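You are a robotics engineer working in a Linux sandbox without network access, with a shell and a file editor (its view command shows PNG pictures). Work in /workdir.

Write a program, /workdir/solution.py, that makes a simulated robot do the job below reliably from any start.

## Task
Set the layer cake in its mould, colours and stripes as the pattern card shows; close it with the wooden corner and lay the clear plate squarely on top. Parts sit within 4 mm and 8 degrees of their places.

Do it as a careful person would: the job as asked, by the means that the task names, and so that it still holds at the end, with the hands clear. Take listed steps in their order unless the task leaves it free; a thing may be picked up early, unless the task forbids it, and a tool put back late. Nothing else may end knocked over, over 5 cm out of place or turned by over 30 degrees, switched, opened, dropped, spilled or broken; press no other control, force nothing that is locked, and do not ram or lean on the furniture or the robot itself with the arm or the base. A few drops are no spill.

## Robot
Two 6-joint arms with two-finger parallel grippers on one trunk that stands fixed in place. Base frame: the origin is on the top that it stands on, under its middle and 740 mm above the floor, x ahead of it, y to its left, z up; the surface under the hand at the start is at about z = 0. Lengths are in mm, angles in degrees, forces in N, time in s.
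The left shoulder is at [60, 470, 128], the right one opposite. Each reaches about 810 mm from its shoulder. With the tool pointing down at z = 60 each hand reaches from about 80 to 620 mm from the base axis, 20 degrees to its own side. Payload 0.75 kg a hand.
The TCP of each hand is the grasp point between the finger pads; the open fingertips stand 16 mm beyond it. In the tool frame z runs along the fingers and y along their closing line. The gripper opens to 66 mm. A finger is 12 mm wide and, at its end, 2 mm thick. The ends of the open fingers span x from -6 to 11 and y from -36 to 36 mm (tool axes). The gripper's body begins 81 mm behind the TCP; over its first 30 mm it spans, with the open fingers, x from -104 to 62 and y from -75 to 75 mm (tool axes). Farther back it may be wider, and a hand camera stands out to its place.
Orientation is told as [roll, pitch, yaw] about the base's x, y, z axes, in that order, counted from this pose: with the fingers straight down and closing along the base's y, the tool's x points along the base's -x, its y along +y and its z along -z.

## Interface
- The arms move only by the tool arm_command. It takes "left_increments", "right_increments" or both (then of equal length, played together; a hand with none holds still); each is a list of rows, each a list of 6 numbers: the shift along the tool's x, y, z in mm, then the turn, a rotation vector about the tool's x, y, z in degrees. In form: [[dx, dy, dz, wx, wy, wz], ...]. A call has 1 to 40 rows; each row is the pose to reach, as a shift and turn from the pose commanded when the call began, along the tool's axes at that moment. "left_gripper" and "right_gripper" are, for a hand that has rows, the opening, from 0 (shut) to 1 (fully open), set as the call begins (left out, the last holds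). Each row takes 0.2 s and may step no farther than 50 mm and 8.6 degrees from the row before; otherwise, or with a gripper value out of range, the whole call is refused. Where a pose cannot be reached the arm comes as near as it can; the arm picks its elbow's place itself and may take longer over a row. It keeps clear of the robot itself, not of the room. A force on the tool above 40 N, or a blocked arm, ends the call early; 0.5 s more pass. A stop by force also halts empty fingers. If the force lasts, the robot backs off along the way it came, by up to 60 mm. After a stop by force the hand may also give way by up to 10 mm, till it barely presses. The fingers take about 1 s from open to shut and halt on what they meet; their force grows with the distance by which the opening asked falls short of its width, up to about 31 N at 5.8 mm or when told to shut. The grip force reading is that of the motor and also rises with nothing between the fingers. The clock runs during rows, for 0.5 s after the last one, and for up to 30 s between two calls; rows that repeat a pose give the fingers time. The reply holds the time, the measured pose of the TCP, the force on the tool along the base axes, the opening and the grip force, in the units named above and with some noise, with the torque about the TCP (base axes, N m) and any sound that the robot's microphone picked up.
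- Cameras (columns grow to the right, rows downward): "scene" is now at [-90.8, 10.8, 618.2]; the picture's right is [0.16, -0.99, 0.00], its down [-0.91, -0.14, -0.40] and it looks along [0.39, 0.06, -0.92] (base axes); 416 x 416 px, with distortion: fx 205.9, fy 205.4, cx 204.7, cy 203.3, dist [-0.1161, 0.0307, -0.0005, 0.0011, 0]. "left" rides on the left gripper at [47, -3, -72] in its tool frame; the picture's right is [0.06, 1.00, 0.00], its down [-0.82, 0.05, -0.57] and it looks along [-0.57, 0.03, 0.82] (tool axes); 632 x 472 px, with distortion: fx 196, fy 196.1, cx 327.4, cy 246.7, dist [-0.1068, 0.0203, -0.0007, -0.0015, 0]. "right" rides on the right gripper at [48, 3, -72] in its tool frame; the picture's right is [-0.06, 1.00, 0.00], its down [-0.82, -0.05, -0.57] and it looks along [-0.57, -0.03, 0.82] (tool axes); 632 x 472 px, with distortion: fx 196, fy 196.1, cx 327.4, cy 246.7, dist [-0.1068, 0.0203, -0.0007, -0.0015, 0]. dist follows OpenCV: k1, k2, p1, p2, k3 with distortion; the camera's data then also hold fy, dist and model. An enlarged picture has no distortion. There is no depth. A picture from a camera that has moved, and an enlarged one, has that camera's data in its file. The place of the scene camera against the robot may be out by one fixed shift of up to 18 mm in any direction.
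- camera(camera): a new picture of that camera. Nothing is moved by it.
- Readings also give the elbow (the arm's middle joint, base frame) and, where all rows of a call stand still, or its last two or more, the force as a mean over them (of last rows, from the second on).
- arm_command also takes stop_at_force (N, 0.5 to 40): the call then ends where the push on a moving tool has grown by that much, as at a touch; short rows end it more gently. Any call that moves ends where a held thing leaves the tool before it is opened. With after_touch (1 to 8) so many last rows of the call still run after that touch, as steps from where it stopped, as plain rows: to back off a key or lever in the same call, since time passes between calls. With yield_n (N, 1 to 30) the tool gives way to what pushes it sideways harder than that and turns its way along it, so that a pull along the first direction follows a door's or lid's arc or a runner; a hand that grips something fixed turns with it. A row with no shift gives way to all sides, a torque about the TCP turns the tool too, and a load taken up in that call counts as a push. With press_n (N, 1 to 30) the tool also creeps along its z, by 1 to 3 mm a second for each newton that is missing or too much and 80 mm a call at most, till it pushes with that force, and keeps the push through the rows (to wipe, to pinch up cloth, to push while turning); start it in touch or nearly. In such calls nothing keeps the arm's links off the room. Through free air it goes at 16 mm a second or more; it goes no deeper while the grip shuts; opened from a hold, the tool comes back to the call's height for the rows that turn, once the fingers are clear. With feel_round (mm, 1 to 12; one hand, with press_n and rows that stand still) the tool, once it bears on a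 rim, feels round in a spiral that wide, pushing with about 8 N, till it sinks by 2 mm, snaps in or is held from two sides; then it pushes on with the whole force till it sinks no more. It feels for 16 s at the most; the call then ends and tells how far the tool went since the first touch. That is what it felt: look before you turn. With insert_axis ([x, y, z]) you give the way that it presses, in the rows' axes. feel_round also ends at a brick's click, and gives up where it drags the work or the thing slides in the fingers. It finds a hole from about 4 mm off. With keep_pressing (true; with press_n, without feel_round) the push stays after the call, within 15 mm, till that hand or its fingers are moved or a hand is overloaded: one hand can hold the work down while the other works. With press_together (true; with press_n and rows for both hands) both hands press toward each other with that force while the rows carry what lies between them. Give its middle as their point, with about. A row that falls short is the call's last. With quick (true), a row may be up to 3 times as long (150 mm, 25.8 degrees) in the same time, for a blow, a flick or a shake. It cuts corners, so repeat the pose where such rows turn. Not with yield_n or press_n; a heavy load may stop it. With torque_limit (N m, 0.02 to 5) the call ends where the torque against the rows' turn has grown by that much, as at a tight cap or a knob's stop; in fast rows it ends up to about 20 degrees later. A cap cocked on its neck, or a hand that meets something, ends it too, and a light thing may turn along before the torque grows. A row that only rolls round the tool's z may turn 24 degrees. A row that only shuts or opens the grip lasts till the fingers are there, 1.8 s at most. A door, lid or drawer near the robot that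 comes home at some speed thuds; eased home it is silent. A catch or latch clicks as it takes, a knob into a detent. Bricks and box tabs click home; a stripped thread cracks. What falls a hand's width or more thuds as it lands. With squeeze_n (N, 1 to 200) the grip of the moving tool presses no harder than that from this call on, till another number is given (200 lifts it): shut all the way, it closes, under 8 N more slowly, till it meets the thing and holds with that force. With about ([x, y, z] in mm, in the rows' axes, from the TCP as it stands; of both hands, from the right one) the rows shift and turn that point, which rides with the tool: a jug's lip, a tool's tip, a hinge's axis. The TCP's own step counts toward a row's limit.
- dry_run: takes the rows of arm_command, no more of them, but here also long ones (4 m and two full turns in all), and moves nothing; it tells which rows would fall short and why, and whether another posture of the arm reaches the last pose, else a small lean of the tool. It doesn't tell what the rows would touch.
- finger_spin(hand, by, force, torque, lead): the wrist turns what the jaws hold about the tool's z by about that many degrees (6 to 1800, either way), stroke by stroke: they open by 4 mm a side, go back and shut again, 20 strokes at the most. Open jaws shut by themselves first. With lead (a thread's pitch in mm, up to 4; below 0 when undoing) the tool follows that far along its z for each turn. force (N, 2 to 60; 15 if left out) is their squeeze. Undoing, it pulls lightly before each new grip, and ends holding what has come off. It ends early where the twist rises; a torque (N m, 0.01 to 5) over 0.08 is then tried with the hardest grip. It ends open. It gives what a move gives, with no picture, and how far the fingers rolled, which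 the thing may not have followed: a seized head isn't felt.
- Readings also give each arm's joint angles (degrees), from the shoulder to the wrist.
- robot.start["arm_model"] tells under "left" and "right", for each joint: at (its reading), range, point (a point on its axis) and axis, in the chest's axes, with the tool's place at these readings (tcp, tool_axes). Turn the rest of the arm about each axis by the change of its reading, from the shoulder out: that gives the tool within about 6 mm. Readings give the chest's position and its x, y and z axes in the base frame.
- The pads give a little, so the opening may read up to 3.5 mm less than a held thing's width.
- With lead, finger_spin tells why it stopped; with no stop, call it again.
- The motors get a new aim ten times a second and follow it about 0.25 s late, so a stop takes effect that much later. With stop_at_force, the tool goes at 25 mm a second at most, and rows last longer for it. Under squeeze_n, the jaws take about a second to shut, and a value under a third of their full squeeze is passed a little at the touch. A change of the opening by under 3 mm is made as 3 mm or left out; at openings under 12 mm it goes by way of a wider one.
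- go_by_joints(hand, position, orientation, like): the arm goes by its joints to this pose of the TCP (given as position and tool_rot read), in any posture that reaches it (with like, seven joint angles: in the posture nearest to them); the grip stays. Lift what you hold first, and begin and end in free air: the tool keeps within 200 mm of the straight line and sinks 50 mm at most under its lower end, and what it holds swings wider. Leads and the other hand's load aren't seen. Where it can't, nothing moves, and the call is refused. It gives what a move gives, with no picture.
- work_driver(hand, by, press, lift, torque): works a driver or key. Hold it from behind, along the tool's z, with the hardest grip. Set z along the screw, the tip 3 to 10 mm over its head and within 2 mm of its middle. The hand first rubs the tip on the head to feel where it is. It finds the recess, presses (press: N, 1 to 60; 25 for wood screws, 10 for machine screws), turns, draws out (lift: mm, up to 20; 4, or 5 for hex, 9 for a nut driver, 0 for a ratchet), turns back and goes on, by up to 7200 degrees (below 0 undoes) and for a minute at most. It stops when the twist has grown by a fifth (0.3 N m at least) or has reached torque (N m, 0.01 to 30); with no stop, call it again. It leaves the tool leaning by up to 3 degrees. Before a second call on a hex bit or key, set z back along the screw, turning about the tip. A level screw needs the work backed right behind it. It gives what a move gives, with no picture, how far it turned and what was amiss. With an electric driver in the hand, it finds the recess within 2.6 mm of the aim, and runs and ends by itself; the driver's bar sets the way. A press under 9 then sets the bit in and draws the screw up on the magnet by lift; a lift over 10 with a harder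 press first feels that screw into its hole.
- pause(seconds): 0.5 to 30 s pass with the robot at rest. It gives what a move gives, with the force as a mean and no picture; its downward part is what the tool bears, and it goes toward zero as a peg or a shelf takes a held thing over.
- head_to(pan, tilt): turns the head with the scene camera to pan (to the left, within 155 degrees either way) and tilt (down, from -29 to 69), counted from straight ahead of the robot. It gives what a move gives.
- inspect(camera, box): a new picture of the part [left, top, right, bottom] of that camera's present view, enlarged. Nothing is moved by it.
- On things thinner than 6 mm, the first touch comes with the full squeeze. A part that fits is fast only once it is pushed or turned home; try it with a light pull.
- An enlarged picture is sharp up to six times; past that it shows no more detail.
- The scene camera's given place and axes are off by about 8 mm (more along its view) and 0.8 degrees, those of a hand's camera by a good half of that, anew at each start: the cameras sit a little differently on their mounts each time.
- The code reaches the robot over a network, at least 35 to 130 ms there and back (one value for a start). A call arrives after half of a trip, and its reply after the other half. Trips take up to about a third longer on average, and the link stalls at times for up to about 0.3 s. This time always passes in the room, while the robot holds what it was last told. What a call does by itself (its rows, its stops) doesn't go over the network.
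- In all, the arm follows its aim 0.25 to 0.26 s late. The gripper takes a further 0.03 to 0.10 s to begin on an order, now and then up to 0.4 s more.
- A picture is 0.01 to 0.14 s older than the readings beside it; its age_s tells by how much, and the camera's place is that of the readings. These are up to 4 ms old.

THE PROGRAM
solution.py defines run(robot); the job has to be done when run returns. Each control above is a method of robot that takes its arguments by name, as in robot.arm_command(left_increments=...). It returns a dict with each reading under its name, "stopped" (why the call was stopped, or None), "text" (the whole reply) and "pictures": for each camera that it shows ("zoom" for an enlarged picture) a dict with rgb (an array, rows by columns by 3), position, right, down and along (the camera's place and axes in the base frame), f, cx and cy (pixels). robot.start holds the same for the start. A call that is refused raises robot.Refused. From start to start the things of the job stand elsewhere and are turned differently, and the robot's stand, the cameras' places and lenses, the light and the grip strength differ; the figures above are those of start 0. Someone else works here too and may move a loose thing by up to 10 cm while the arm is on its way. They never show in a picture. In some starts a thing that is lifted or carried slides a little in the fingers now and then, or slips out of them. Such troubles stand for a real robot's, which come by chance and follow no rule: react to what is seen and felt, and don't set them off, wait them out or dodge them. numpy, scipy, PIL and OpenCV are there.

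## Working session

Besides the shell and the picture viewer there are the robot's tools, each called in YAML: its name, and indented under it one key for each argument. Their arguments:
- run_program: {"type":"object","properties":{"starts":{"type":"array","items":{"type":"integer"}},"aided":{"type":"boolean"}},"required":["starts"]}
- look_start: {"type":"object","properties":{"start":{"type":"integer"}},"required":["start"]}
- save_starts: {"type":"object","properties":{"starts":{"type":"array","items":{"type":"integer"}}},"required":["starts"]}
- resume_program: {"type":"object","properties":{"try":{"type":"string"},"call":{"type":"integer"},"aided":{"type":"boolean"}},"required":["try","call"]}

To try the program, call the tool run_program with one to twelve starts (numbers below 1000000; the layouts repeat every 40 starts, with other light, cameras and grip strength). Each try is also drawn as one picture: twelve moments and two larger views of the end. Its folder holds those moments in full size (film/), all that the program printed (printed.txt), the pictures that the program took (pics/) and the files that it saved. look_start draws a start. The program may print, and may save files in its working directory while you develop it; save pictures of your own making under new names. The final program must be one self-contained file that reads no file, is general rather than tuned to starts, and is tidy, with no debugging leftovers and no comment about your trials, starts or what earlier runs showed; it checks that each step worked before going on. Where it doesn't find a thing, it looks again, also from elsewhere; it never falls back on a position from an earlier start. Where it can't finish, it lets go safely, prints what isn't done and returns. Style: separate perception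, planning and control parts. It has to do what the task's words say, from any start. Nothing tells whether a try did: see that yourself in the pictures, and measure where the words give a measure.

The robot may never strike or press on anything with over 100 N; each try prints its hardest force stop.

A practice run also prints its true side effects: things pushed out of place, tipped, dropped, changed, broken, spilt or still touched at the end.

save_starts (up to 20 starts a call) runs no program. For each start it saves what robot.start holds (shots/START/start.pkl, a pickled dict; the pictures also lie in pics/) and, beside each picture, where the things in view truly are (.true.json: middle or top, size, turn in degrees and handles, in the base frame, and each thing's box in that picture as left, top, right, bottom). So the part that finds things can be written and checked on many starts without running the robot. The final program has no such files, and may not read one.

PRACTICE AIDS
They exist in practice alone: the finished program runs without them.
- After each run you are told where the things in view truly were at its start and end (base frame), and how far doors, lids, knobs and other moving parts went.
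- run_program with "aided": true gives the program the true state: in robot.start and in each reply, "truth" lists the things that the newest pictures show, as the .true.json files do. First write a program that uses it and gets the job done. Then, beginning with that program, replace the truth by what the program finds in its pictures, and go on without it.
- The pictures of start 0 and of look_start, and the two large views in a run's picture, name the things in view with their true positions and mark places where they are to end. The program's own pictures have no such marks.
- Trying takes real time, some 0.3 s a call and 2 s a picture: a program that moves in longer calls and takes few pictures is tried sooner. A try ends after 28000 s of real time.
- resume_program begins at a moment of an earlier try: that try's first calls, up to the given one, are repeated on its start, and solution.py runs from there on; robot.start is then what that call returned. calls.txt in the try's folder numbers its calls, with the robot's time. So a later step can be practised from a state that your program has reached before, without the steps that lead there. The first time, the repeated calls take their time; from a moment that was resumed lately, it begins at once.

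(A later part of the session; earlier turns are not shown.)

run_program:
  starts: [40432,41553,42674,43795,44916,46037,47158,48279,49400,50521,51642,52763]

```text
start 40432: the program ran to its end; ended at 816 s after 584 calls; force stops 0; side effects: none; picture: runs/047_start40432/film.png
truly, at the start (base frame, mm): cake mould middle [250.0, 62.0, 26.0], turned -95.0 degrees; striped cake block middle [216.0, 363.0, 27.0], turned 12.0 degrees; striped cake block middle [312.0, -336.0, 27.0], turned -81.0 degrees; striped cake block middle [294.0, 244.0, 27.0], turned -86.0 degrees; striped cake block middle [209.0, 425.0, 27.0], turned 15.0 degrees; striped cake block middle [288.0, 307.0, 27.0], turned -81.0 degrees; striped cake block middle [237.0, -215.0, 27.0], turned -90.0 degrees; striped cake block middle [229.0, 237.0, 27.0], turned 10.0 degrees; striped cake block middle [303.0, -210.0, 27.0], turned 13.0 degrees; striped cake block middle [299.0, -147.0, 27.0], turned -92.0 degrees; striped cake block middle [246.0, -340.0, 27.0], turned -92.0 degrees; striped cake block middle [233.0, -152.0, 27.0], turned 1.0 degrees; striped cake block middle [307.0, -273.0, 27.0], turned -87.0 degrees; striped cake block middle [281.0, 369.0, 27.0], turned -76.0 degrees; striped cake block middle [222.0, 300.0, 27.0], turned -76.0 degrees; striped cake block middle [275.0, 432.0, 27.0], turned -79.0 degrees
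truly, at the end (base frame, mm): cake mould middle [250.0, 62.0, 26.0], turned -95.0 degrees; striped cake block middle [295.0, 100.0, 46.0], turned 85.0 degrees; striped cake block middle [208.0, 52.0, 46.0], turned -5.0 degrees; striped cake block middle [210.0, 80.0, 46.0], turned -95.0 degrees; striped cake block middle [213.0, 107.0, 46.0], turned -5.0 degrees; striped cake block middle [267.0, 102.0, 46.0], turned -5.0 degrees; striped cake block middle [265.0, 75.0, 46.0], turned -95.0 degrees; striped cake block middle [238.0, 77.0, 46.0], turned -4.0 degrees; striped cake block middle [293.0, 73.0, 46.0], turned -5.0 degrees; striped cake block middle [260.0, 21.0, 46.0], turned -95.0 degrees; striped cake block middle [235.0, 50.0, 46.0], turned -94.0 degrees; striped cake block middle [263.0, 48.0, 46.0], turned -5.0 degrees; striped cake block middle [233.0, 23.0, 46.0], turned -5.0 degrees; striped cake block middle [288.0, 19.0, 46.0], turned -4.0 degrees; striped cake block middle [290.0, 45.0, 46.0], turned 86.0 degrees; striped cake block middle [240.0, 105.0, 46.0], turned -95.0 degrees
The cake is set, closed and covered.

start 41553: the program ran to its end; ended at 1008 s after 768 calls; force stops 0; side effects: none; picture: runs/047_start41553/film.png
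truly, at the start (base frame, mm): cake mould middle [196.0, 8.0, 26.0], turned -100.0 degrees; striped cake block middle [229.0, 326.0, 27.0], turned 12.0 degrees; striped cake block middle [295.0, -341.0, 27.0], turned -70.0 degrees; striped cake block middle [307.0, 207.0, 27.0], turned -86.0 degrees; striped cake block middle [223.0, 388.0, 27.0], turned 15.0 degrees; striped cake block middle [301.0, 269.0, 27.0], turned -81.0 degrees; striped cake block middle [199.0, -236.0, 27.0], turned -79.0 degrees; striped cake block middle [242.0, 200.0, 27.0], turned 9.0 degrees; striped cake block middle [263.0, -219.0, 27.0], turned 24.0 degrees; striped cake block middle [247.0, -158.0, 27.0], turned -82.0 degrees; striped cake block middle [231.0, -358.0, 27.0], turned -82.0 degrees; striped cake block middle [183.0, -175.0, 27.0], turned 11.0 degrees; striped cake block middle [279.0, -280.0, 27.0], turned -76.0 degrees; striped cake block middle [295.0, 332.0, 27.0], turned -77.0 degrees; striped cake block middle [236.0, 263.0, 27.0], turned -76.0 degrees; striped cake block middle [289.0, 395.0, 27.0], turned -80.0 degrees
truly, at the end (base frame, mm): cake mould middle [196.0, 8.0, 26.0], turned -100.0 degrees; striped cake block middle [163.0, 57.0, 46.0], turned -10.0 degrees; striped cake block middle [154.0, 3.0, 46.0], turned -10.0 degrees; striped cake block middle [175.0, -29.0, 46.0], turned -9.0 degrees; striped cake block middle [149.0, -23.0, 46.0], turned -100.0 degrees; striped cake block middle [158.0, 30.0, 46.0], turned -100.0 degrees; striped cake block middle [181.0, -1.0, 46.0], turned -101.0 degrees; striped cake block middle [186.0, 26.0, 46.0], turned -10.0 degrees; striped cake block middle [204.0, -33.0, 46.0], turned 81.0 degrees;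 striped cake block middle [240.0, 16.0, 46.0], turned -10.0 degrees; striped cake block middle [213.0, 21.0, 46.0], turned -100.0 degrees; striped cake block middle [208.0, -7.0, 46.0], turned -9.0 degrees; striped cake block middle [236.0, -11.0, 46.0], turned 80.0 degrees; striped cake block middle [244.0, 43.0, 46.0], turned -100.0 degrees; striped cake block middle [217.0, 47.0, 46.0], turned -10.0 degrees; striped cake block middle [190.0, 53.0, 46.0], turned -100.0 degrees
The cake is set, closed and covered.

start 42674: the program ran to its end; ended at 925 s after 655 calls; force stops 0; side effects: none; picture: runs/047_start42674/film.png
truly, at the start (base frame, mm): cake mould middle [248.0, -75.0, 26.0], turned -88.0 degrees; striped cake block middle [218.0, 254.0, 27.0], turned 10.0 degrees; striped cake block middle [275.0, -440.0, 27.0], turned -95.0 degrees; striped cake block middle [293.0, 133.0, 27.0], turned -88.0 degrees; striped cake block middle [214.0, 317.0, 27.0], turned 13.0 degrees; striped cake block middle [288.0, 196.0, 27.0], turned -83.0 degrees; striped cake block middle [232.0, -305.0, 27.0], turned -104.0 degrees; striped cake block middle [227.0, 129.0, 27.0], turned 8.0 degrees; striped cake block middle [297.0, -316.0, 27.0], turned -1.0 degrees; striped cake block middle [308.0, -254.0, 27.0], turned -106.0 degrees; striped cake block middle [210.0, -429.0, 27.0], turned -106.0 degrees; striped cake block middle [243.0, -243.0, 27.0], turned -13.0 degrees; striped cake block middle [286.0, -378.0, 27.0], turned -101.0 degrees; striped cake block middle [284.0, 259.0, 27.0], turned -78.0 degrees; striped cake block middle [223.0, 192.0, 27.0], turned -78.0 degrees; striped cake block middle [280.0, 322.0, 27.0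], turned -81.0 degrees
truly, at the end (base frame, mm): cake mould middle [248.0, -75.0, 26.0], turned -88.0 degrees; striped cake block middle [288.0, -33.0, 46.0], turned 92.0 degrees; striped cake block middle [289.0, -60.0, 46.0], turned 3.0 degrees; striped cake block middle [207.0, -62.0, 46.0], turned -88.0 degrees; striped cake block middle [206.0, -35.0, 46.0], turned 2.0 degrees; striped cake block middle [260.0, -33.0, 46.0], turned 2.0 degrees; striped cake block middle [234.0, -62.0, 46.0], turned 2.0 degrees; striped cake block middle [261.0, -61.0, 46.0], turned -87.0 degrees; striped cake block middle [207.0, -90.0, 46.0], turned 3.0 degrees; striped cake block middle [264.0, -115.0, 46.0], turned -88.0 degrees; striped cake block middle [235.0, -89.0, 46.0], turned -88.0 degrees; striped cake block middle [262.0, -88.0, 46.0], turned 3.0 degrees; striped cake block middle [237.0, -117.0, 46.0], turned 2.0 degrees; striped cake block middle [210.0, -118.0, 46.0], turned -88.0 degrees; striped cake block middle [290.0, -87.0, 46.0], turned 92.0 degrees; striped cake block middle [233.0, -34.0, 46.0], turned -88.0 degrees
The cake is set, closed and covered.

start 43795: the program ran to its end; ended at 880 s after 634 calls; force stops 0; side effects: none; picture: runs/047_start43795/film.png
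truly, at the start (base frame, mm): cake mould middle [263.0, 48.0, 26.0], turned -101.0 degrees; striped cake block middle [265.0, 378.0, 27.0], turned -1.0 degrees; striped cake block middle [314.0, -356.0, 27.0], turned -98.0 degrees; striped cake block middle [315.0, 245.0, 27.0], turned -99.0 degrees; striped cake block middle [273.0, 441.0, 27.0], turned 2.0 degrees; striped cake block middle [323.0, 308.0, 27.0], turned -94.0 degrees; striped cake block middle [279.0, -218.0, 27.0], turned -107.0 degrees; striped cake block middle [250.0, 253.0, 27.0], turned -3.0 degrees; striped cake block middle [343.0, -234.0, 27.0], turned -4.0 degrees; striped cake block middle [358.0, -172.0, 27.0], turned -110.0 degrees; striped cake block middle [249.0, -341.0, 27.0], turned -110.0 degrees; striped cake block middle [294.0, -157.0, 27.0], turned -17.0 degrees; striped cake block middle [328.0, -295.0, 27.0], turned -104.0 degrees; striped cake block middle [331.0, 370.0, 27.0], turned -89.0 degrees; striped cake block middle [258.0, 316.0, 27.0], turned -89.0 degrees; striped cake block middle [338.0, 433.0, 27.0], turned -92.0 degrees
truly, at the end (base frame, mm): cake mould middle [263.0, 48.0, 26.0], turned -101.0 degrees; striped cake block middle [312.0, 82.0, 46.0], turned 79.0 degrees; striped cake block middle [269.0, 5.0, 46.0], turned -101.0 degrees; striped cake block middle [301.0, 27.0, 46.0], turned -101.0 degrees; striped cake block middle [231.0, 96.0, 46.0], turned -11.0 degrees; striped cake block middle [285.0, 86.0, 46.0], turned 169.0 degrees; striped cake block middle [280.0, 59.0, 46.0], turned -101.0 degrees; striped cake block middle [274.0, 32.0, 46.0], turned -12.0 degrees; striped cake block middle [220.0, 42.0, 46.0], turned -11.0 degrees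; striped cake block middle [306.0, 53.0, 46.0], turned -11.0 degrees; striped cake block middle [247.0, 37.0, 46.0], turned -101.0 degrees; striped cake block middle [253.0, 64.0, 46.0], turned -11.0 degrees; striped cake block middle [225.0, 69.0, 46.0], turned -101.0 degrees; striped cake block middle [297.0, 0.0, 46.0], turned -11.0 degrees; striped cake block middle [242.0, 10.0, 46.0], turned -11.0 degrees; striped cake block middle [258.0, 91.0, 46.0], turned -101.0 degrees
Looking again, as the purple block isn't where it was.
The cake is set, closed and covered.

start 44916: the program ran to its end; ended at 859 s after 640 calls; force stops 0; side effects: none; picture: runs/047_start44916/film.png
truly, at the start (base frame, mm): cake mould middle [169.0, 54.0, 26.0], turned -92.0 degrees; striped cake block middle [205.0, 344.0, 27.0], turned 10.0 degrees; striped cake block middle [335.0, -330.0, 27.0], turned -85.0 degrees; striped cake block middle [281.0, 224.0, 27.0], turned -88.0 degrees; striped cake block middle [200.0, 407.0, 27.0], turned 14.0 degrees; striped cake block middle [276.0, 287.0, 27.0], turned -82.0 degrees; striped cake block middle [269.0, -203.0, 27.0], turned -94.0 degrees; striped cake block middle [215.0, 219.0, 27.0], turned 8.0 degrees; striped cake block middle [335.0, -204.0, 27.0], turned 9.0 degrees; striped cake block middle [335.0, -141.0, 27.0], turned -96.0 degrees; striped cake block middle [269.0, -329.0, 27.0], turned -96.0 degrees; striped cake block middle [269.0, -140.0, 27.0], turned -4.0 degrees; striped cake block middle [335.0, -267.0, 27.0], turned -91.0 degrees; striped cake block middle [271.0, 349.0, 27.0], turned -78.0 degrees; striped cake block middle [210.0, 281.0, 27.0], turned -77.0 degrees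; striped cake block middle [266.0, 412.0, 27.0], turned -81.0 degrees
truly, at the end (base frame, mm): cake mould middle [169.0, 54.0, 26.0], turned -92.0 degrees; striped cake block middle [210.0, 13.0, 46.0], turned 179.0 degrees; striped cake block middle [211.0, 67.0, 46.0], turned -2.0 degrees; striped cake block middle [129.0, 70.0, 46.0], turned -92.0 degrees; striped cake block middle [130.0, 97.0, 46.0], turned -2.0 degrees; striped cake block middle [184.0, 95.0, 46.0], turned -2.0 degrees; striped cake block middle [183.0, 67.0, 46.0], turned -91.0 degrees; striped cake block middle [156.0, 69.0, 46.0], turned -2.0 degrees; striped cake block middle [128.0, 43.0, 46.0], turned -2.0 degrees; striped cake block middle [182.0, 13.0, 46.0], turned -91.0 degrees; striped cake block middle [155.0, 42.0, 46.0], turned -91.0 degrees; striped cake block middle [183.0, 40.0, 46.0], turned -1.0 degrees; striped cake block middle [155.0, 14.0, 46.0], turned -1.0 degrees; striped cake block middle [212.0, 95.0, 46.0], turned -91.0 degrees; striped cake block middle [211.0, 40.0, 46.0], turned 89.0 degrees; striped cake block middle [157.0, 96.0, 46.0], turned -92.0 degrees
The cake is set, closed and covered.

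start 46037: the program ran to its end; ended at 882 s after 628 calls; force stops 0; side effects: none; picture: runs/047_start46037/film.png
truly, at the start (base frame, mm): cake mould middle [242.0, 47.0, 26.0], turned -101.0 degrees; striped cake block middle [208.0, 364.0, 27.0], turned 7.0 degrees; striped cake block middle [319.0, -322.0, 27.0], turned -97.0 degrees; striped cake block middle [277.0, 240.0, 27.0], turned -91.0 degrees; striped cake block middle [207.0, 427.0, 27.0], turned 10.0 degrees; striped cake block middle [275.0, 303.0, 27.0], turned -86.0 degrees; striped cake block middle [282.0, -184.0, 27.0], turned -106.0 degrees; striped cake block middle [211.0, 238.0, 27.0], turned 5.0 degrees; striped cake block middle [346.0, -199.0, 27.0], turned -3.0 degrees; striped cake block middle [360.0, -137.0, 27.0], turned -109.0 degrees; striped cake block middle [254.0, -307.0, 27.0], turned -108.0 degrees; striped cake block middle [295.0, -123.0, 27.0], turned -16.0 degrees; striped cake block middle [332.0, -260.0, 27.0], turned -103.0 degrees; striped cake block middle [274.0, 366.0, 27.0], turned -81.0 degrees; striped cake block middle [209.0, 301.0, 27.0], turned -81.0 degrees; striped cake block middle [273.0, 428.0, 27.0], turned -84.0 degrees
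truly, at the end (base frame, mm): cake mould middle [242.0, 47.0, 26.0], turned -101.0 degrees; striped cake block middle [290.0, 81.0, 46.0], turned 79.0 degrees; striped cake block middle [248.0, 5.0, 46.0], turned -101.0 degrees; striped cake block middle [221.0, 10.0, 46.0], turned -10.0 degrees; striped cake block middle [210.0, 96.0, 46.0], turned -11.0 degrees; striped cake block middle [205.0, 70.0, 46.0], turned -101.0 degrees; striped cake block middle [259.0, 58.0, 46.0], turned -101.0 degrees; striped cake block middle [254.0, 32.0, 46.0], turned -11.0 degrees; striped cake block middle [199.0, 43.0, 46.0], turned -11.0 degrees; striped cake block middle [286.0, 54.0, 46.0], turned -11.0 degrees; striped cake block middle [226.0, 37.0, 46.0], turned -101.0 degrees; striped cake block middle [231.0, 63.0, 46.0], turned -11.0 degrees; striped cake block middle [280.0, 27.0, 46.0], turned 79.0 degrees; striped cake block middle [275.0, 0.0, 46.0], turned -11.0 degrees; striped cake block middle [263.0, 85.0, 46.0], turned -11.0 degrees; striped cake block middle [236.0, 90.0, 46.0], turned -101.0 degrees
Looking again, as the red block isn't where it was.
The cake is set, closed and covered.

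start 47158: the program ran to its end; ended at 876 s after 667 calls; force stops 0; side effects: none; picture: runs/047_start47158/film.png
truly, at the start (base frame, mm): cake mould middle [251.0, 54.0, 26.0], turned -92.0 degrees; striped cake block middle [216.0, 345.0, 27.0], turned -3.0 degrees; striped cake block middle [352.0, -323.0, 27.0], turned -64.0 degrees; striped cake block middle [262.0, 210.0, 27.0], turned -101.0 degrees; striped cake block middle [226.0, 407.0, 27.0], turned 0.0 degrees; striped cake block middle [271.0, 272.0, 27.0], turned -96.0 degrees; striped cake block middle [246.0, -227.0, 27.0], turned -73.0 degrees; striped cake block middle [196.0, 220.0, 27.0], turned -5.0 degrees; striped cake block middle [308.0, -205.0, 27.0], turned 29.0 degrees; striped cake block middle [286.0, -145.0, 27.0], turned -76.0 degrees; striped cake block middle [290.0, -346.0, 27.0], turned -76.0 degrees; striped cake block middle [224.0, -168.0, 27.0], turned 17.0 degrees; striped cake block middle [330.0, -264.0, 27.0], turned -70.0 degrees; striped cake block middle [281.0, 334.0, 27.0], turned -91.0 degrees; striped cake block middle [206.0, 282.0, 27.0], turned -91.0 degrees; striped cake block middle [291.0, 397.0, 27.0], turned -94.0 degrees
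truly, at the end (base frame, mm): cake mould middle [251.0, 54.0, 26.0], turned -92.0 degrees; striped cake block middle [211.0, 97.0, 46.0], turned -2.0 degrees; striped cake block middle [293.0, 67.0, 46.0], turned -2.0 degrees; striped cake block middle [293.0, 40.0, 46.0], turned -92.0 degrees; striped cake block middle [294.0, 94.0, 46.0], turned 88.0 degrees; striped cake block middle [267.0, 95.0, 46.0], turned 178.0 degrees; striped cake block middle [237.0, 41.0, 46.0], turned -91.0 degrees; striped cake block middle [265.0, 41.0, 46.0], turned -2.0 degrees; striped cake block middle [209.0, 42.0, 46.0], turned -4.0 degrees; striped cake block middle [264.0, 14.0, 46.0], turned -92.0 degrees; striped cake block middle [265.0, 68.0, 46.0], turned -92.0 degrees; striped cake block middle [238.0, 68.0, 46.0], turned -1.0 degrees; striped cake block middle [237.0, 14.0, 46.0], turned -1.0 degrees; striped cake block middle [292.0, 13.0, 46.0], turned -2.0 degrees; striped cake block middle [210.0, 69.0, 46.0], turned -92.0 degrees; striped cake block middle [239.0, 95.0, 46.0], turned -92.0 degrees
The cake is set, closed and covered.

start 48279: the program ran to its end; ended at 824 s after 585 calls; force stops 0; side effects: none; picture: runs/047_start48279/film.png
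truly, at the start (base frame, mm): cake mould middle [233.0, 8.0, 26.0], turned -94.0 degrees; striped cake block middle [228.0, 321.0, 27.0], turned 20.0 degrees; striped cake block middle [276.0, -361.0, 27.0], turned -82.0 degrees; striped cake block middle [322.0, 214.0, 27.0], turned -78.0 degrees; striped cake block middle [213.0, 382.0, 27.0], turned 23.0 degrees; striped cake block middle [307.0, 275.0, 27.0], turned -73.0 degrees; striped cake block middle [205.0, -238.0, 27.0], turned -91.0 degrees; striped cake block middle [257.0, 198.0, 27.0], turned 18.0 degrees; striped cake block middle [271.0, -235.0, 27.0], turned 12.0 degrees; striped cake block middle [268.0, -172.0, 27.0], turned -94.0 degrees; striped cake block middle [210.0, -364.0, 27.0], turned -94.0 degrees; striped cake block middle [202.0, -175.0, 27.0], turned -1.0 degrees; striped cake block middle [273.0, -298.0, 27.0], turned -88.0 degrees; striped cake block middle [292.0, 336.0, 27.0], turned -69.0 degrees; striped cake block middle [243.0, 259.0, 27.0], turned -68.0 degrees; striped cake block middle [277.0, 397.0, 27.0], turned -72.0 degrees
truly, at the end (base frame, mm): cake mould middle [233.0, 8.0, 26.0], turned -94.0 degrees; striped cake block middle [195.0, 52.0, 46.0], turned -4.0 degrees; striped cake block middle [245.0, -34.0, 46.0], turned -93.0 degrees; striped cake block middle [193.0, 25.0, 46.0], turned -94.0 degrees; striped cake block middle [190.0, -29.0, 46.0], turned -94.0 degrees; striped cake block middle [250.0, 48.0, 46.0], turned -4.0 degrees; striped cake block middle [248.0, 21.0, 46.0], turned -94.0 degrees; striped cake block middle [220.0, 22.0, 46.0], turned -4.0 degrees; striped cake block middle [191.0, -2.0, 46.0], turned -4.0 degrees; striped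 cake block middle [276.0, 19.0, 46.0], turned 177.0 degrees; striped cake block middle [219.0, -5.0, 46.0], turned -94.0 degrees; striped cake block middle [246.0, -7.0, 46.0], turned -3.0 degrees; striped cake block middle [218.0, -32.0, 46.0], turned -3.0 degrees; striped cake block middle [278.0, 47.0, 46.0], turned -94.0 degrees; striped cake block middle [274.0, -9.0, 46.0], turned 87.0 degrees; striped cake block middle [222.0, 50.0, 46.0], turned -94.0 degrees
The cake is set, closed and covered.

start 49400: the program ran to its end; ended at 945 s after 672 calls; force stops 0; side effects: none; picture: runs/047_start49400/film.png
truly, at the start (base frame, mm): cake mould middle [161.0, 59.0, 26.0], turned -93.0 degrees; striped cake block middle [213.0, 359.0, 27.0], turned -5.0 degrees; striped cake block middle [348.0, -287.0, 27.0], turned -92.0 degrees; striped cake block middle [255.0, 223.0, 27.0], turned -103.0 degrees; striped cake block middle [225.0, 421.0, 27.0], turned -1.0 degrees; striped cake block middle [267.0, 285.0, 27.0], turned -97.0 degrees; striped cake block middle [298.0, -154.0, 27.0], turned -101.0 degrees; striped cake block middle [190.0, 235.0, 27.0], turned -7.0 degrees; striped cake block middle [364.0, -162.0, 27.0], turned 2.0 degrees; striped cake block middle [371.0, -99.0, 27.0], turned -103.0 degrees; striped cake block middle [283.0, -279.0, 27.0], turned -103.0 degrees; striped cake block middle [306.0, -91.0, 27.0], turned -10.0 degrees; striped cake block middle [356.0, -225.0, 27.0], turned -98.0 degrees; striped cake block middle [278.0, 347.0, 27.0], turned -93.0 degrees; striped cake block middle [202.0, 297.0, 27.0], turned -92.0 degrees; striped cake block middle [290.0, 409.0, 27.0], turned -96.0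 degrees
truly, at the end (base frame, mm): cake mould middle [161.0, 59.0, 26.0], turned -93.0 degrees; striped cake block middle [122.0, 103.0, 46.0], turned -3.0 degrees; striped cake block middle [172.0, 17.0, 46.0], turned -93.0 degrees; striped cake block middle [202.0, 43.0, 46.0], turned -93.0 degrees; striped cake block middle [205.0, 98.0, 46.0], turned 87.0 degrees; striped cake block middle [177.0, 100.0, 46.0], turned 177.0 degrees; striped cake block middle [176.0, 73.0, 46.0], turned -93.0 degrees; striped cake block middle [174.0, 46.0, 46.0], turned -4.0 degrees; striped cake block middle [119.0, 49.0, 46.0], turned -3.0 degrees; striped cake block middle [203.0, 70.0, 46.0], turned -3.0 degrees; striped cake block middle [147.0, 47.0, 46.0], turned -94.0 degrees; striped cake block middle [148.0, 74.0, 46.0], turned -4.0 degrees; striped cake block middle [120.0, 76.0, 46.0], turned -93.0 degrees; striped cake block middle [200.0, 16.0, 46.0], turned -3.0 degrees; striped cake block middle [145.0, 18.0, 46.0], turned 177.0 degrees; striped cake block middle [149.0, 101.0, 46.0], turned -94.0 degrees
The cake is set, closed and covered.

start 50521: the program ran to its end; ended at 923 s after 688 calls; force stops 0; side effects: none; picture: runs/047_start50521/film.png
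truly, at the start (base frame, mm): cake mould middle [255.0, -71.0, 26.0], turned -98.0 degrees; striped cake block middle [261.0, 266.0, 27.0], turned -6.0 degrees; striped cake block middle [287.0, -439.0, 27.0], turned -106.0 degrees; striped cake block middle [299.0, 129.0, 27.0], turned -104.0 degrees; striped cake block middle [274.0, 328.0, 27.0], turned -3.0 degrees; striped cake block middle [312.0, 191.0, 27.0], turned -99.0 degrees; striped cake block middle [272.0, -298.0, 27.0], turned -115.0 degrees; striped cake block middle [234.0, 143.0, 27.0], turned -8.0 degrees; striped cake block middle [333.0, -322.0, 27.0], turned -12.0 degrees; striped cake block middle [356.0, -263.0, 27.0], turned -118.0 degrees; striped cake block middle [226.0, -415.0, 27.0], turned -118.0 degrees; striped cake block middle [295.0, -239.0, 27.0], turned -25.0 degrees; striped cake block middle [310.0, -380.0, 27.0], turned -112.0 degrees; striped cake block middle [325.0, 252.0, 27.0], turned -94.0 degrees; striped cake block middle [247.0, 204.0, 27.0], turned -94.0 degrees; striped cake block middle [338.0, 314.0, 27.0], turned -97.0 degrees
truly, at the end (base frame, mm): cake mould middle [255.0, -71.0, 26.0], turned -98.0 degrees; striped cake block middle [221.0, -24.0, 46.0], turned -9.0 degrees; striped cake block middle [299.0, -63.0, 46.0], turned -8.0 degrees; striped cake block middle [276.0, -33.0, 46.0], turned 173.0 degrees; striped cake block middle [303.0, -36.0, 46.0], turned 82.0 degrees; striped cake block middle [217.0, -50.0, 46.0], turned -99.0 degrees; striped cake block middle [272.0, -60.0, 46.0], turned -98.0 degrees; striped cake block middle [245.0, -55.0, 46.0], turned -8.0 degrees; striped cake block middle [264.0, -113.0, 46.0], turned 82.0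 degrees; striped cake block middle [213.0, -79.0, 46.0], turned 172.0 degrees; striped cake block middle [240.0, -82.0, 46.0], turned -98.0 degrees; striped cake block middle [268.0, -86.0, 46.0], turned -8.0 degrees; striped cake block middle [294.0, -90.0, 46.0], turned -98.0 degrees; striped cake block middle [209.0, -105.0, 46.0], turned -98.0 degrees; striped cake block middle [236.0, -109.0, 46.0], turned -7.0 degrees; striped cake block middle [248.0, -27.0, 46.0], turned -99.0 degrees
The cake is set, closed and covered.

start 51642: the program ran to its end; ended at 900 s after 657 calls; force stops 0; side effects: none; picture: runs/047_start51642/film.png
truly, at the start (base frame, mm): cake mould middle [207.0, 11.0, 26.0], turned -89.0 degrees; striped cake block middle [212.0, 295.0, 27.0], turned 20.0 degrees; striped cake block middle [310.0, -372.0, 27.0], turned -97.0 degrees; striped cake block middle [306.0, 189.0, 27.0], turned -78.0 degrees; striped cake block middle [197.0, 356.0, 27.0], turned 23.0 degrees; striped cake block middle [291.0, 250.0, 27.0], turned -73.0 degrees; striped cake block middle [272.0, -235.0, 27.0], turned -106.0 degrees; striped cake block middle [242.0, 173.0, 27.0], turned 18.0 degrees; striped cake block middle [336.0, -249.0, 27.0], turned -3.0 degrees; striped cake block middle [349.0, -187.0, 27.0], turned -108.0 degrees; striped cake block middle [246.0, -359.0, 27.0], turned -108.0 degrees; striped cake block middle [285.0, -174.0, 27.0], turned -15.0 degrees; striped cake block middle [323.0, -311.0, 27.0], turned -103.0 degrees; striped cake block middle [276.0, 311.0, 27.0], turned -68.0 degrees; striped cake block middle [227.0, 234.0, 27.0], turned -68.0 degrees; striped cake block middle [261.0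, 372.0, 27.0], turned -71.0 degrees
truly, at the end (base frame, mm): cake mould middle [207.0, 11.0, 26.0], turned -89.0 degrees; striped cake block middle [167.0, -30.0, 46.0], turned -89.0 degrees; striped cake block middle [248.0, 27.0, 46.0], turned -179.0 degrees; striped cake block middle [194.0, -29.0, 46.0], turned -179.0 degrees; striped cake block middle [250.0, -28.0, 46.0], turned -178.0 degrees; striped cake block middle [219.0, 53.0, 46.0], turned 1.0 degrees; striped cake block middle [221.0, 26.0, 46.0], turned -89.0 degrees; striped cake block middle [194.0, 25.0, 46.0], turned 1.0 degrees; striped cake block middle [166.0, -2.0, 46.0], turned 1.0 degrees; striped cake block middle [222.0, -29.0, 46.0], turned -88.0 degrees; striped cake block middle [194.0, -2.0, 46.0], turned -90.0 degrees; striped cake block middle [221.0, -2.0, 46.0], turned 2.0 degrees; striped cake block middle [166.0, 25.0, 46.0], turned -89.0 degrees; striped cake block middle [248.0, 54.0, 46.0], turned -89.0 degrees; striped cake block middle [249.0, -1.0, 46.0], turned 92.0 degrees; striped cake block middle [192.0, 53.0, 46.0], turned -89.0 degrees
Looking again, as the green block isn't where it was.
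The cake is set, closed and covered.

start 52763: the program ran to its end; ended at 850 s after 647 calls; force stops 0; side effects: none; picture: runs/047_start52763/film.png
truly, at the start (base frame, mm): cake mould middle [180.0, 41.0, 26.0], turned -100.0 degrees; striped cake block middle [219.0, 367.0, 27.0], turned 19.0 degrees; striped cake block middle [319.0, -324.0, 27.0], turned -83.0 degrees; striped cake block middle [313.0, 260.0, 27.0], turned -79.0 degrees; striped cake block middle [205.0, 428.0, 27.0], turned 23.0 degrees; striped cake block middle [298.0, 321.0, 27.0], turned -73.0 degrees; striped cake block middle [248.0, -201.0, 27.0], turned -92.0 degrees; striped cake block middle [248.0, 244.0, 27.0], turned 17.0 degrees; striped cake block middle [314.0, -198.0, 27.0], turned 11.0 degrees; striped cake block middle [312.0, -135.0, 27.0], turned -94.0 degrees; striped cake block middle [253.0, -327.0, 27.0], turned -94.0 degrees; striped cake block middle [246.0, -138.0, 27.0], turned -1.0 degrees; striped cake block middle [317.0, -261.0, 27.0], turned -89.0 degrees; striped cake block middle [284.0, 382.0, 27.0], turned -69.0 degrees; striped cake block middle [234.0, 306.0, 27.0], turned -68.0 degrees; striped cake block middle [269.0, 443.0, 27.0], turned -72.0 degrees
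truly, at the end (base frame, mm): cake mould middle [180.0, 41.0, 26.0], turned -100.0 degrees; striped cake block middle [214.0, -6.0, 46.0], turned 171.0 degrees; striped cake block middle [187.0, -1.0, 46.0], turned -99.0 degrees; striped cake block middle [141.0, 62.0, 46.0], turned -100.0 degrees; striped cake block middle [146.0, 90.0, 46.0], turned -10.0 degrees; striped cake block middle [200.0, 80.0, 46.0], turned -10.0 degrees; striped cake block middle [196.0, 52.0, 46.0], turned -99.0 degrees; striped cake block middle [169.0, 57.0, 46.0], turned -10.0 degrees; striped cake block middle [137.0, 35.0, 46.0], turned -10.0 degrees; striped cake block middle [223.0, 48.0, 46.0], turned -10.0 degrees; striped cake block middle [164.0, 30.0, 46.0], turned -100.0 degrees; striped cake block middle [191.0, 25.0, 46.0], turned -9.0 degrees; striped cake block middle [159.0, 3.0, 46.0], turned -10.0 degrees; striped cake block middle [228.0, 76.0, 46.0], turned -100.0 degrees; striped cake block middle [218.0, 21.0, 46.0], turned 81.0 degrees; striped cake block middle [174.0, 85.0, 46.0], turned -101.0 degrees
Looking again, as the red block isn't where it was.
The cake is set, closed and covered.
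```

```bash
cd /workdir/dev; python endcheck.py 047; cd ..; diff solution.py runs/047_start52763/solution.py && echo "same as run"
```

```text
start40432: blocks worst 1.3 mm 0.3 deg, ; corner 0.6 mm -0.2 deg; plate 1.1 mm, turn head 1.5 (0.15) hand 0.5 (0.75)
start41553: blocks worst 1.6 mm 0.3 deg, ; corner 0.9 mm -0.1 deg; plate 0.4 mm, turn head 0.0 (0.35) hand 0.5 (0.71)
start42674: blocks worst 2.1 mm 0.2 deg, ; corner 1.0 mm -0.1 deg; plate 1.1 mm, turn head 1.5 (0.28) hand 1.0 (0.36)
start43795: blocks worst 1.0 mm 0.4 deg, ; corner 0.7 mm 0.2 deg; plate 0.7 mm, turn head 0.0 (0.33) hand 0.5 (0.60)
start44916: blocks worst 1.5 mm 0.3 deg, ; corner 1.1 mm 0.1 deg; plate 0.7 mm, turn head 1.5 (0.31) hand 2.0 (0.49)
start46037: blocks worst 2.2 mm 0.3 deg, ; corner 0.6 mm -0.1 deg; plate 1.6 mm, turn head 0.5 (0.32) hand 0.5 (0.58)
start47158: blocks worst 1.6 mm 0.7 deg, ; corner 0.2 mm -0.3 deg; plate 1.6 mm, turn head 0.0 (0.38) hand 0.0 (0.42)
start48279: blocks worst 1.8 mm 0.2 deg, ; corner 0.6 mm -0.3 deg; plate 1.7 mm, turn head 1.0 (0.38) hand 1.0 (0.40)
start49400: blocks worst 2.2 mm 0.3 deg, ; corner 0.3 mm 0.1 deg; plate 0.6 mm, turn head 1.0 (0.21) hand 0.5 (0.35)
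start50521: blocks worst 1.1 mm 0.7 deg, ; corner 0.4 mm 0.1 deg; plate 2.1 mm, turn head -1.0 (0.28) hand 0.0 (0.45)
start51642: blocks worst 1.7 mm 0.3 deg, ; corner 1.0 mm 0.3 deg; plate 0.3 mm, turn head 0.5 (0.38) hand 0.0 (0.69)
start52763: blocks worst 1.1 mm 0.7 deg, ; corner 0.9 mm -0.1 deg; plate 0.5 mm, turn head 0.0 (0.48) hand 0.5 (0.58)
same as run
```

View /workdir/view/a.png

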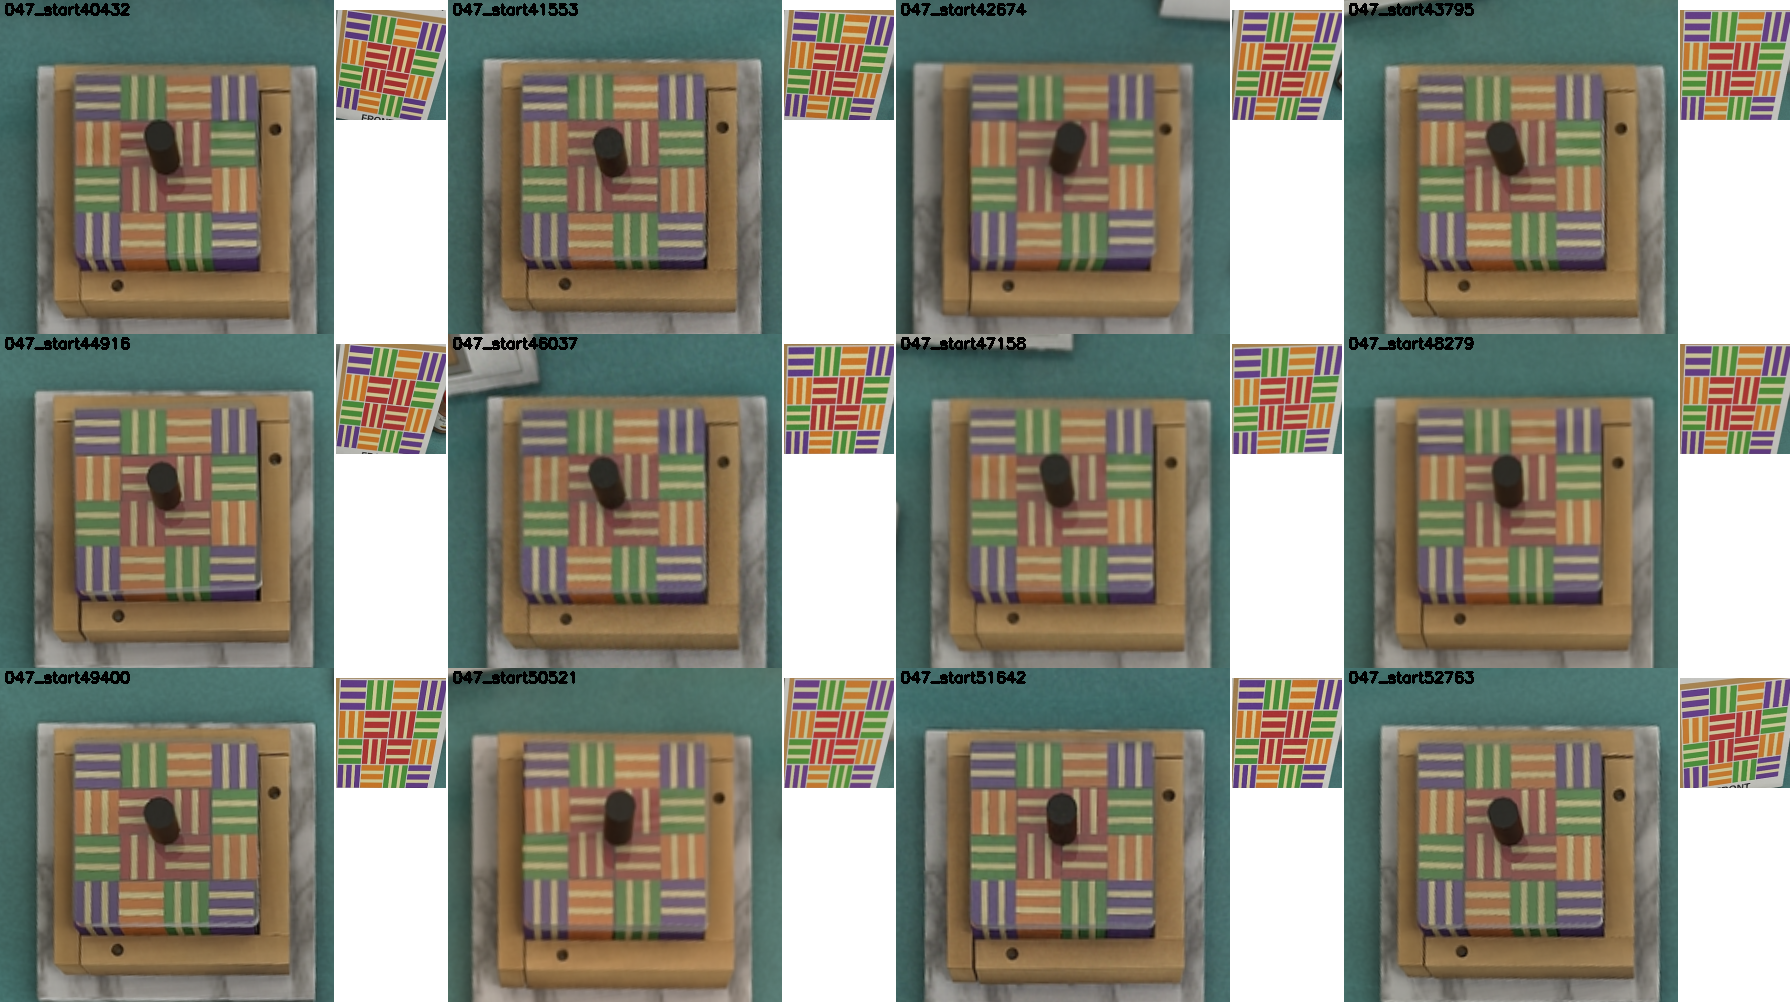

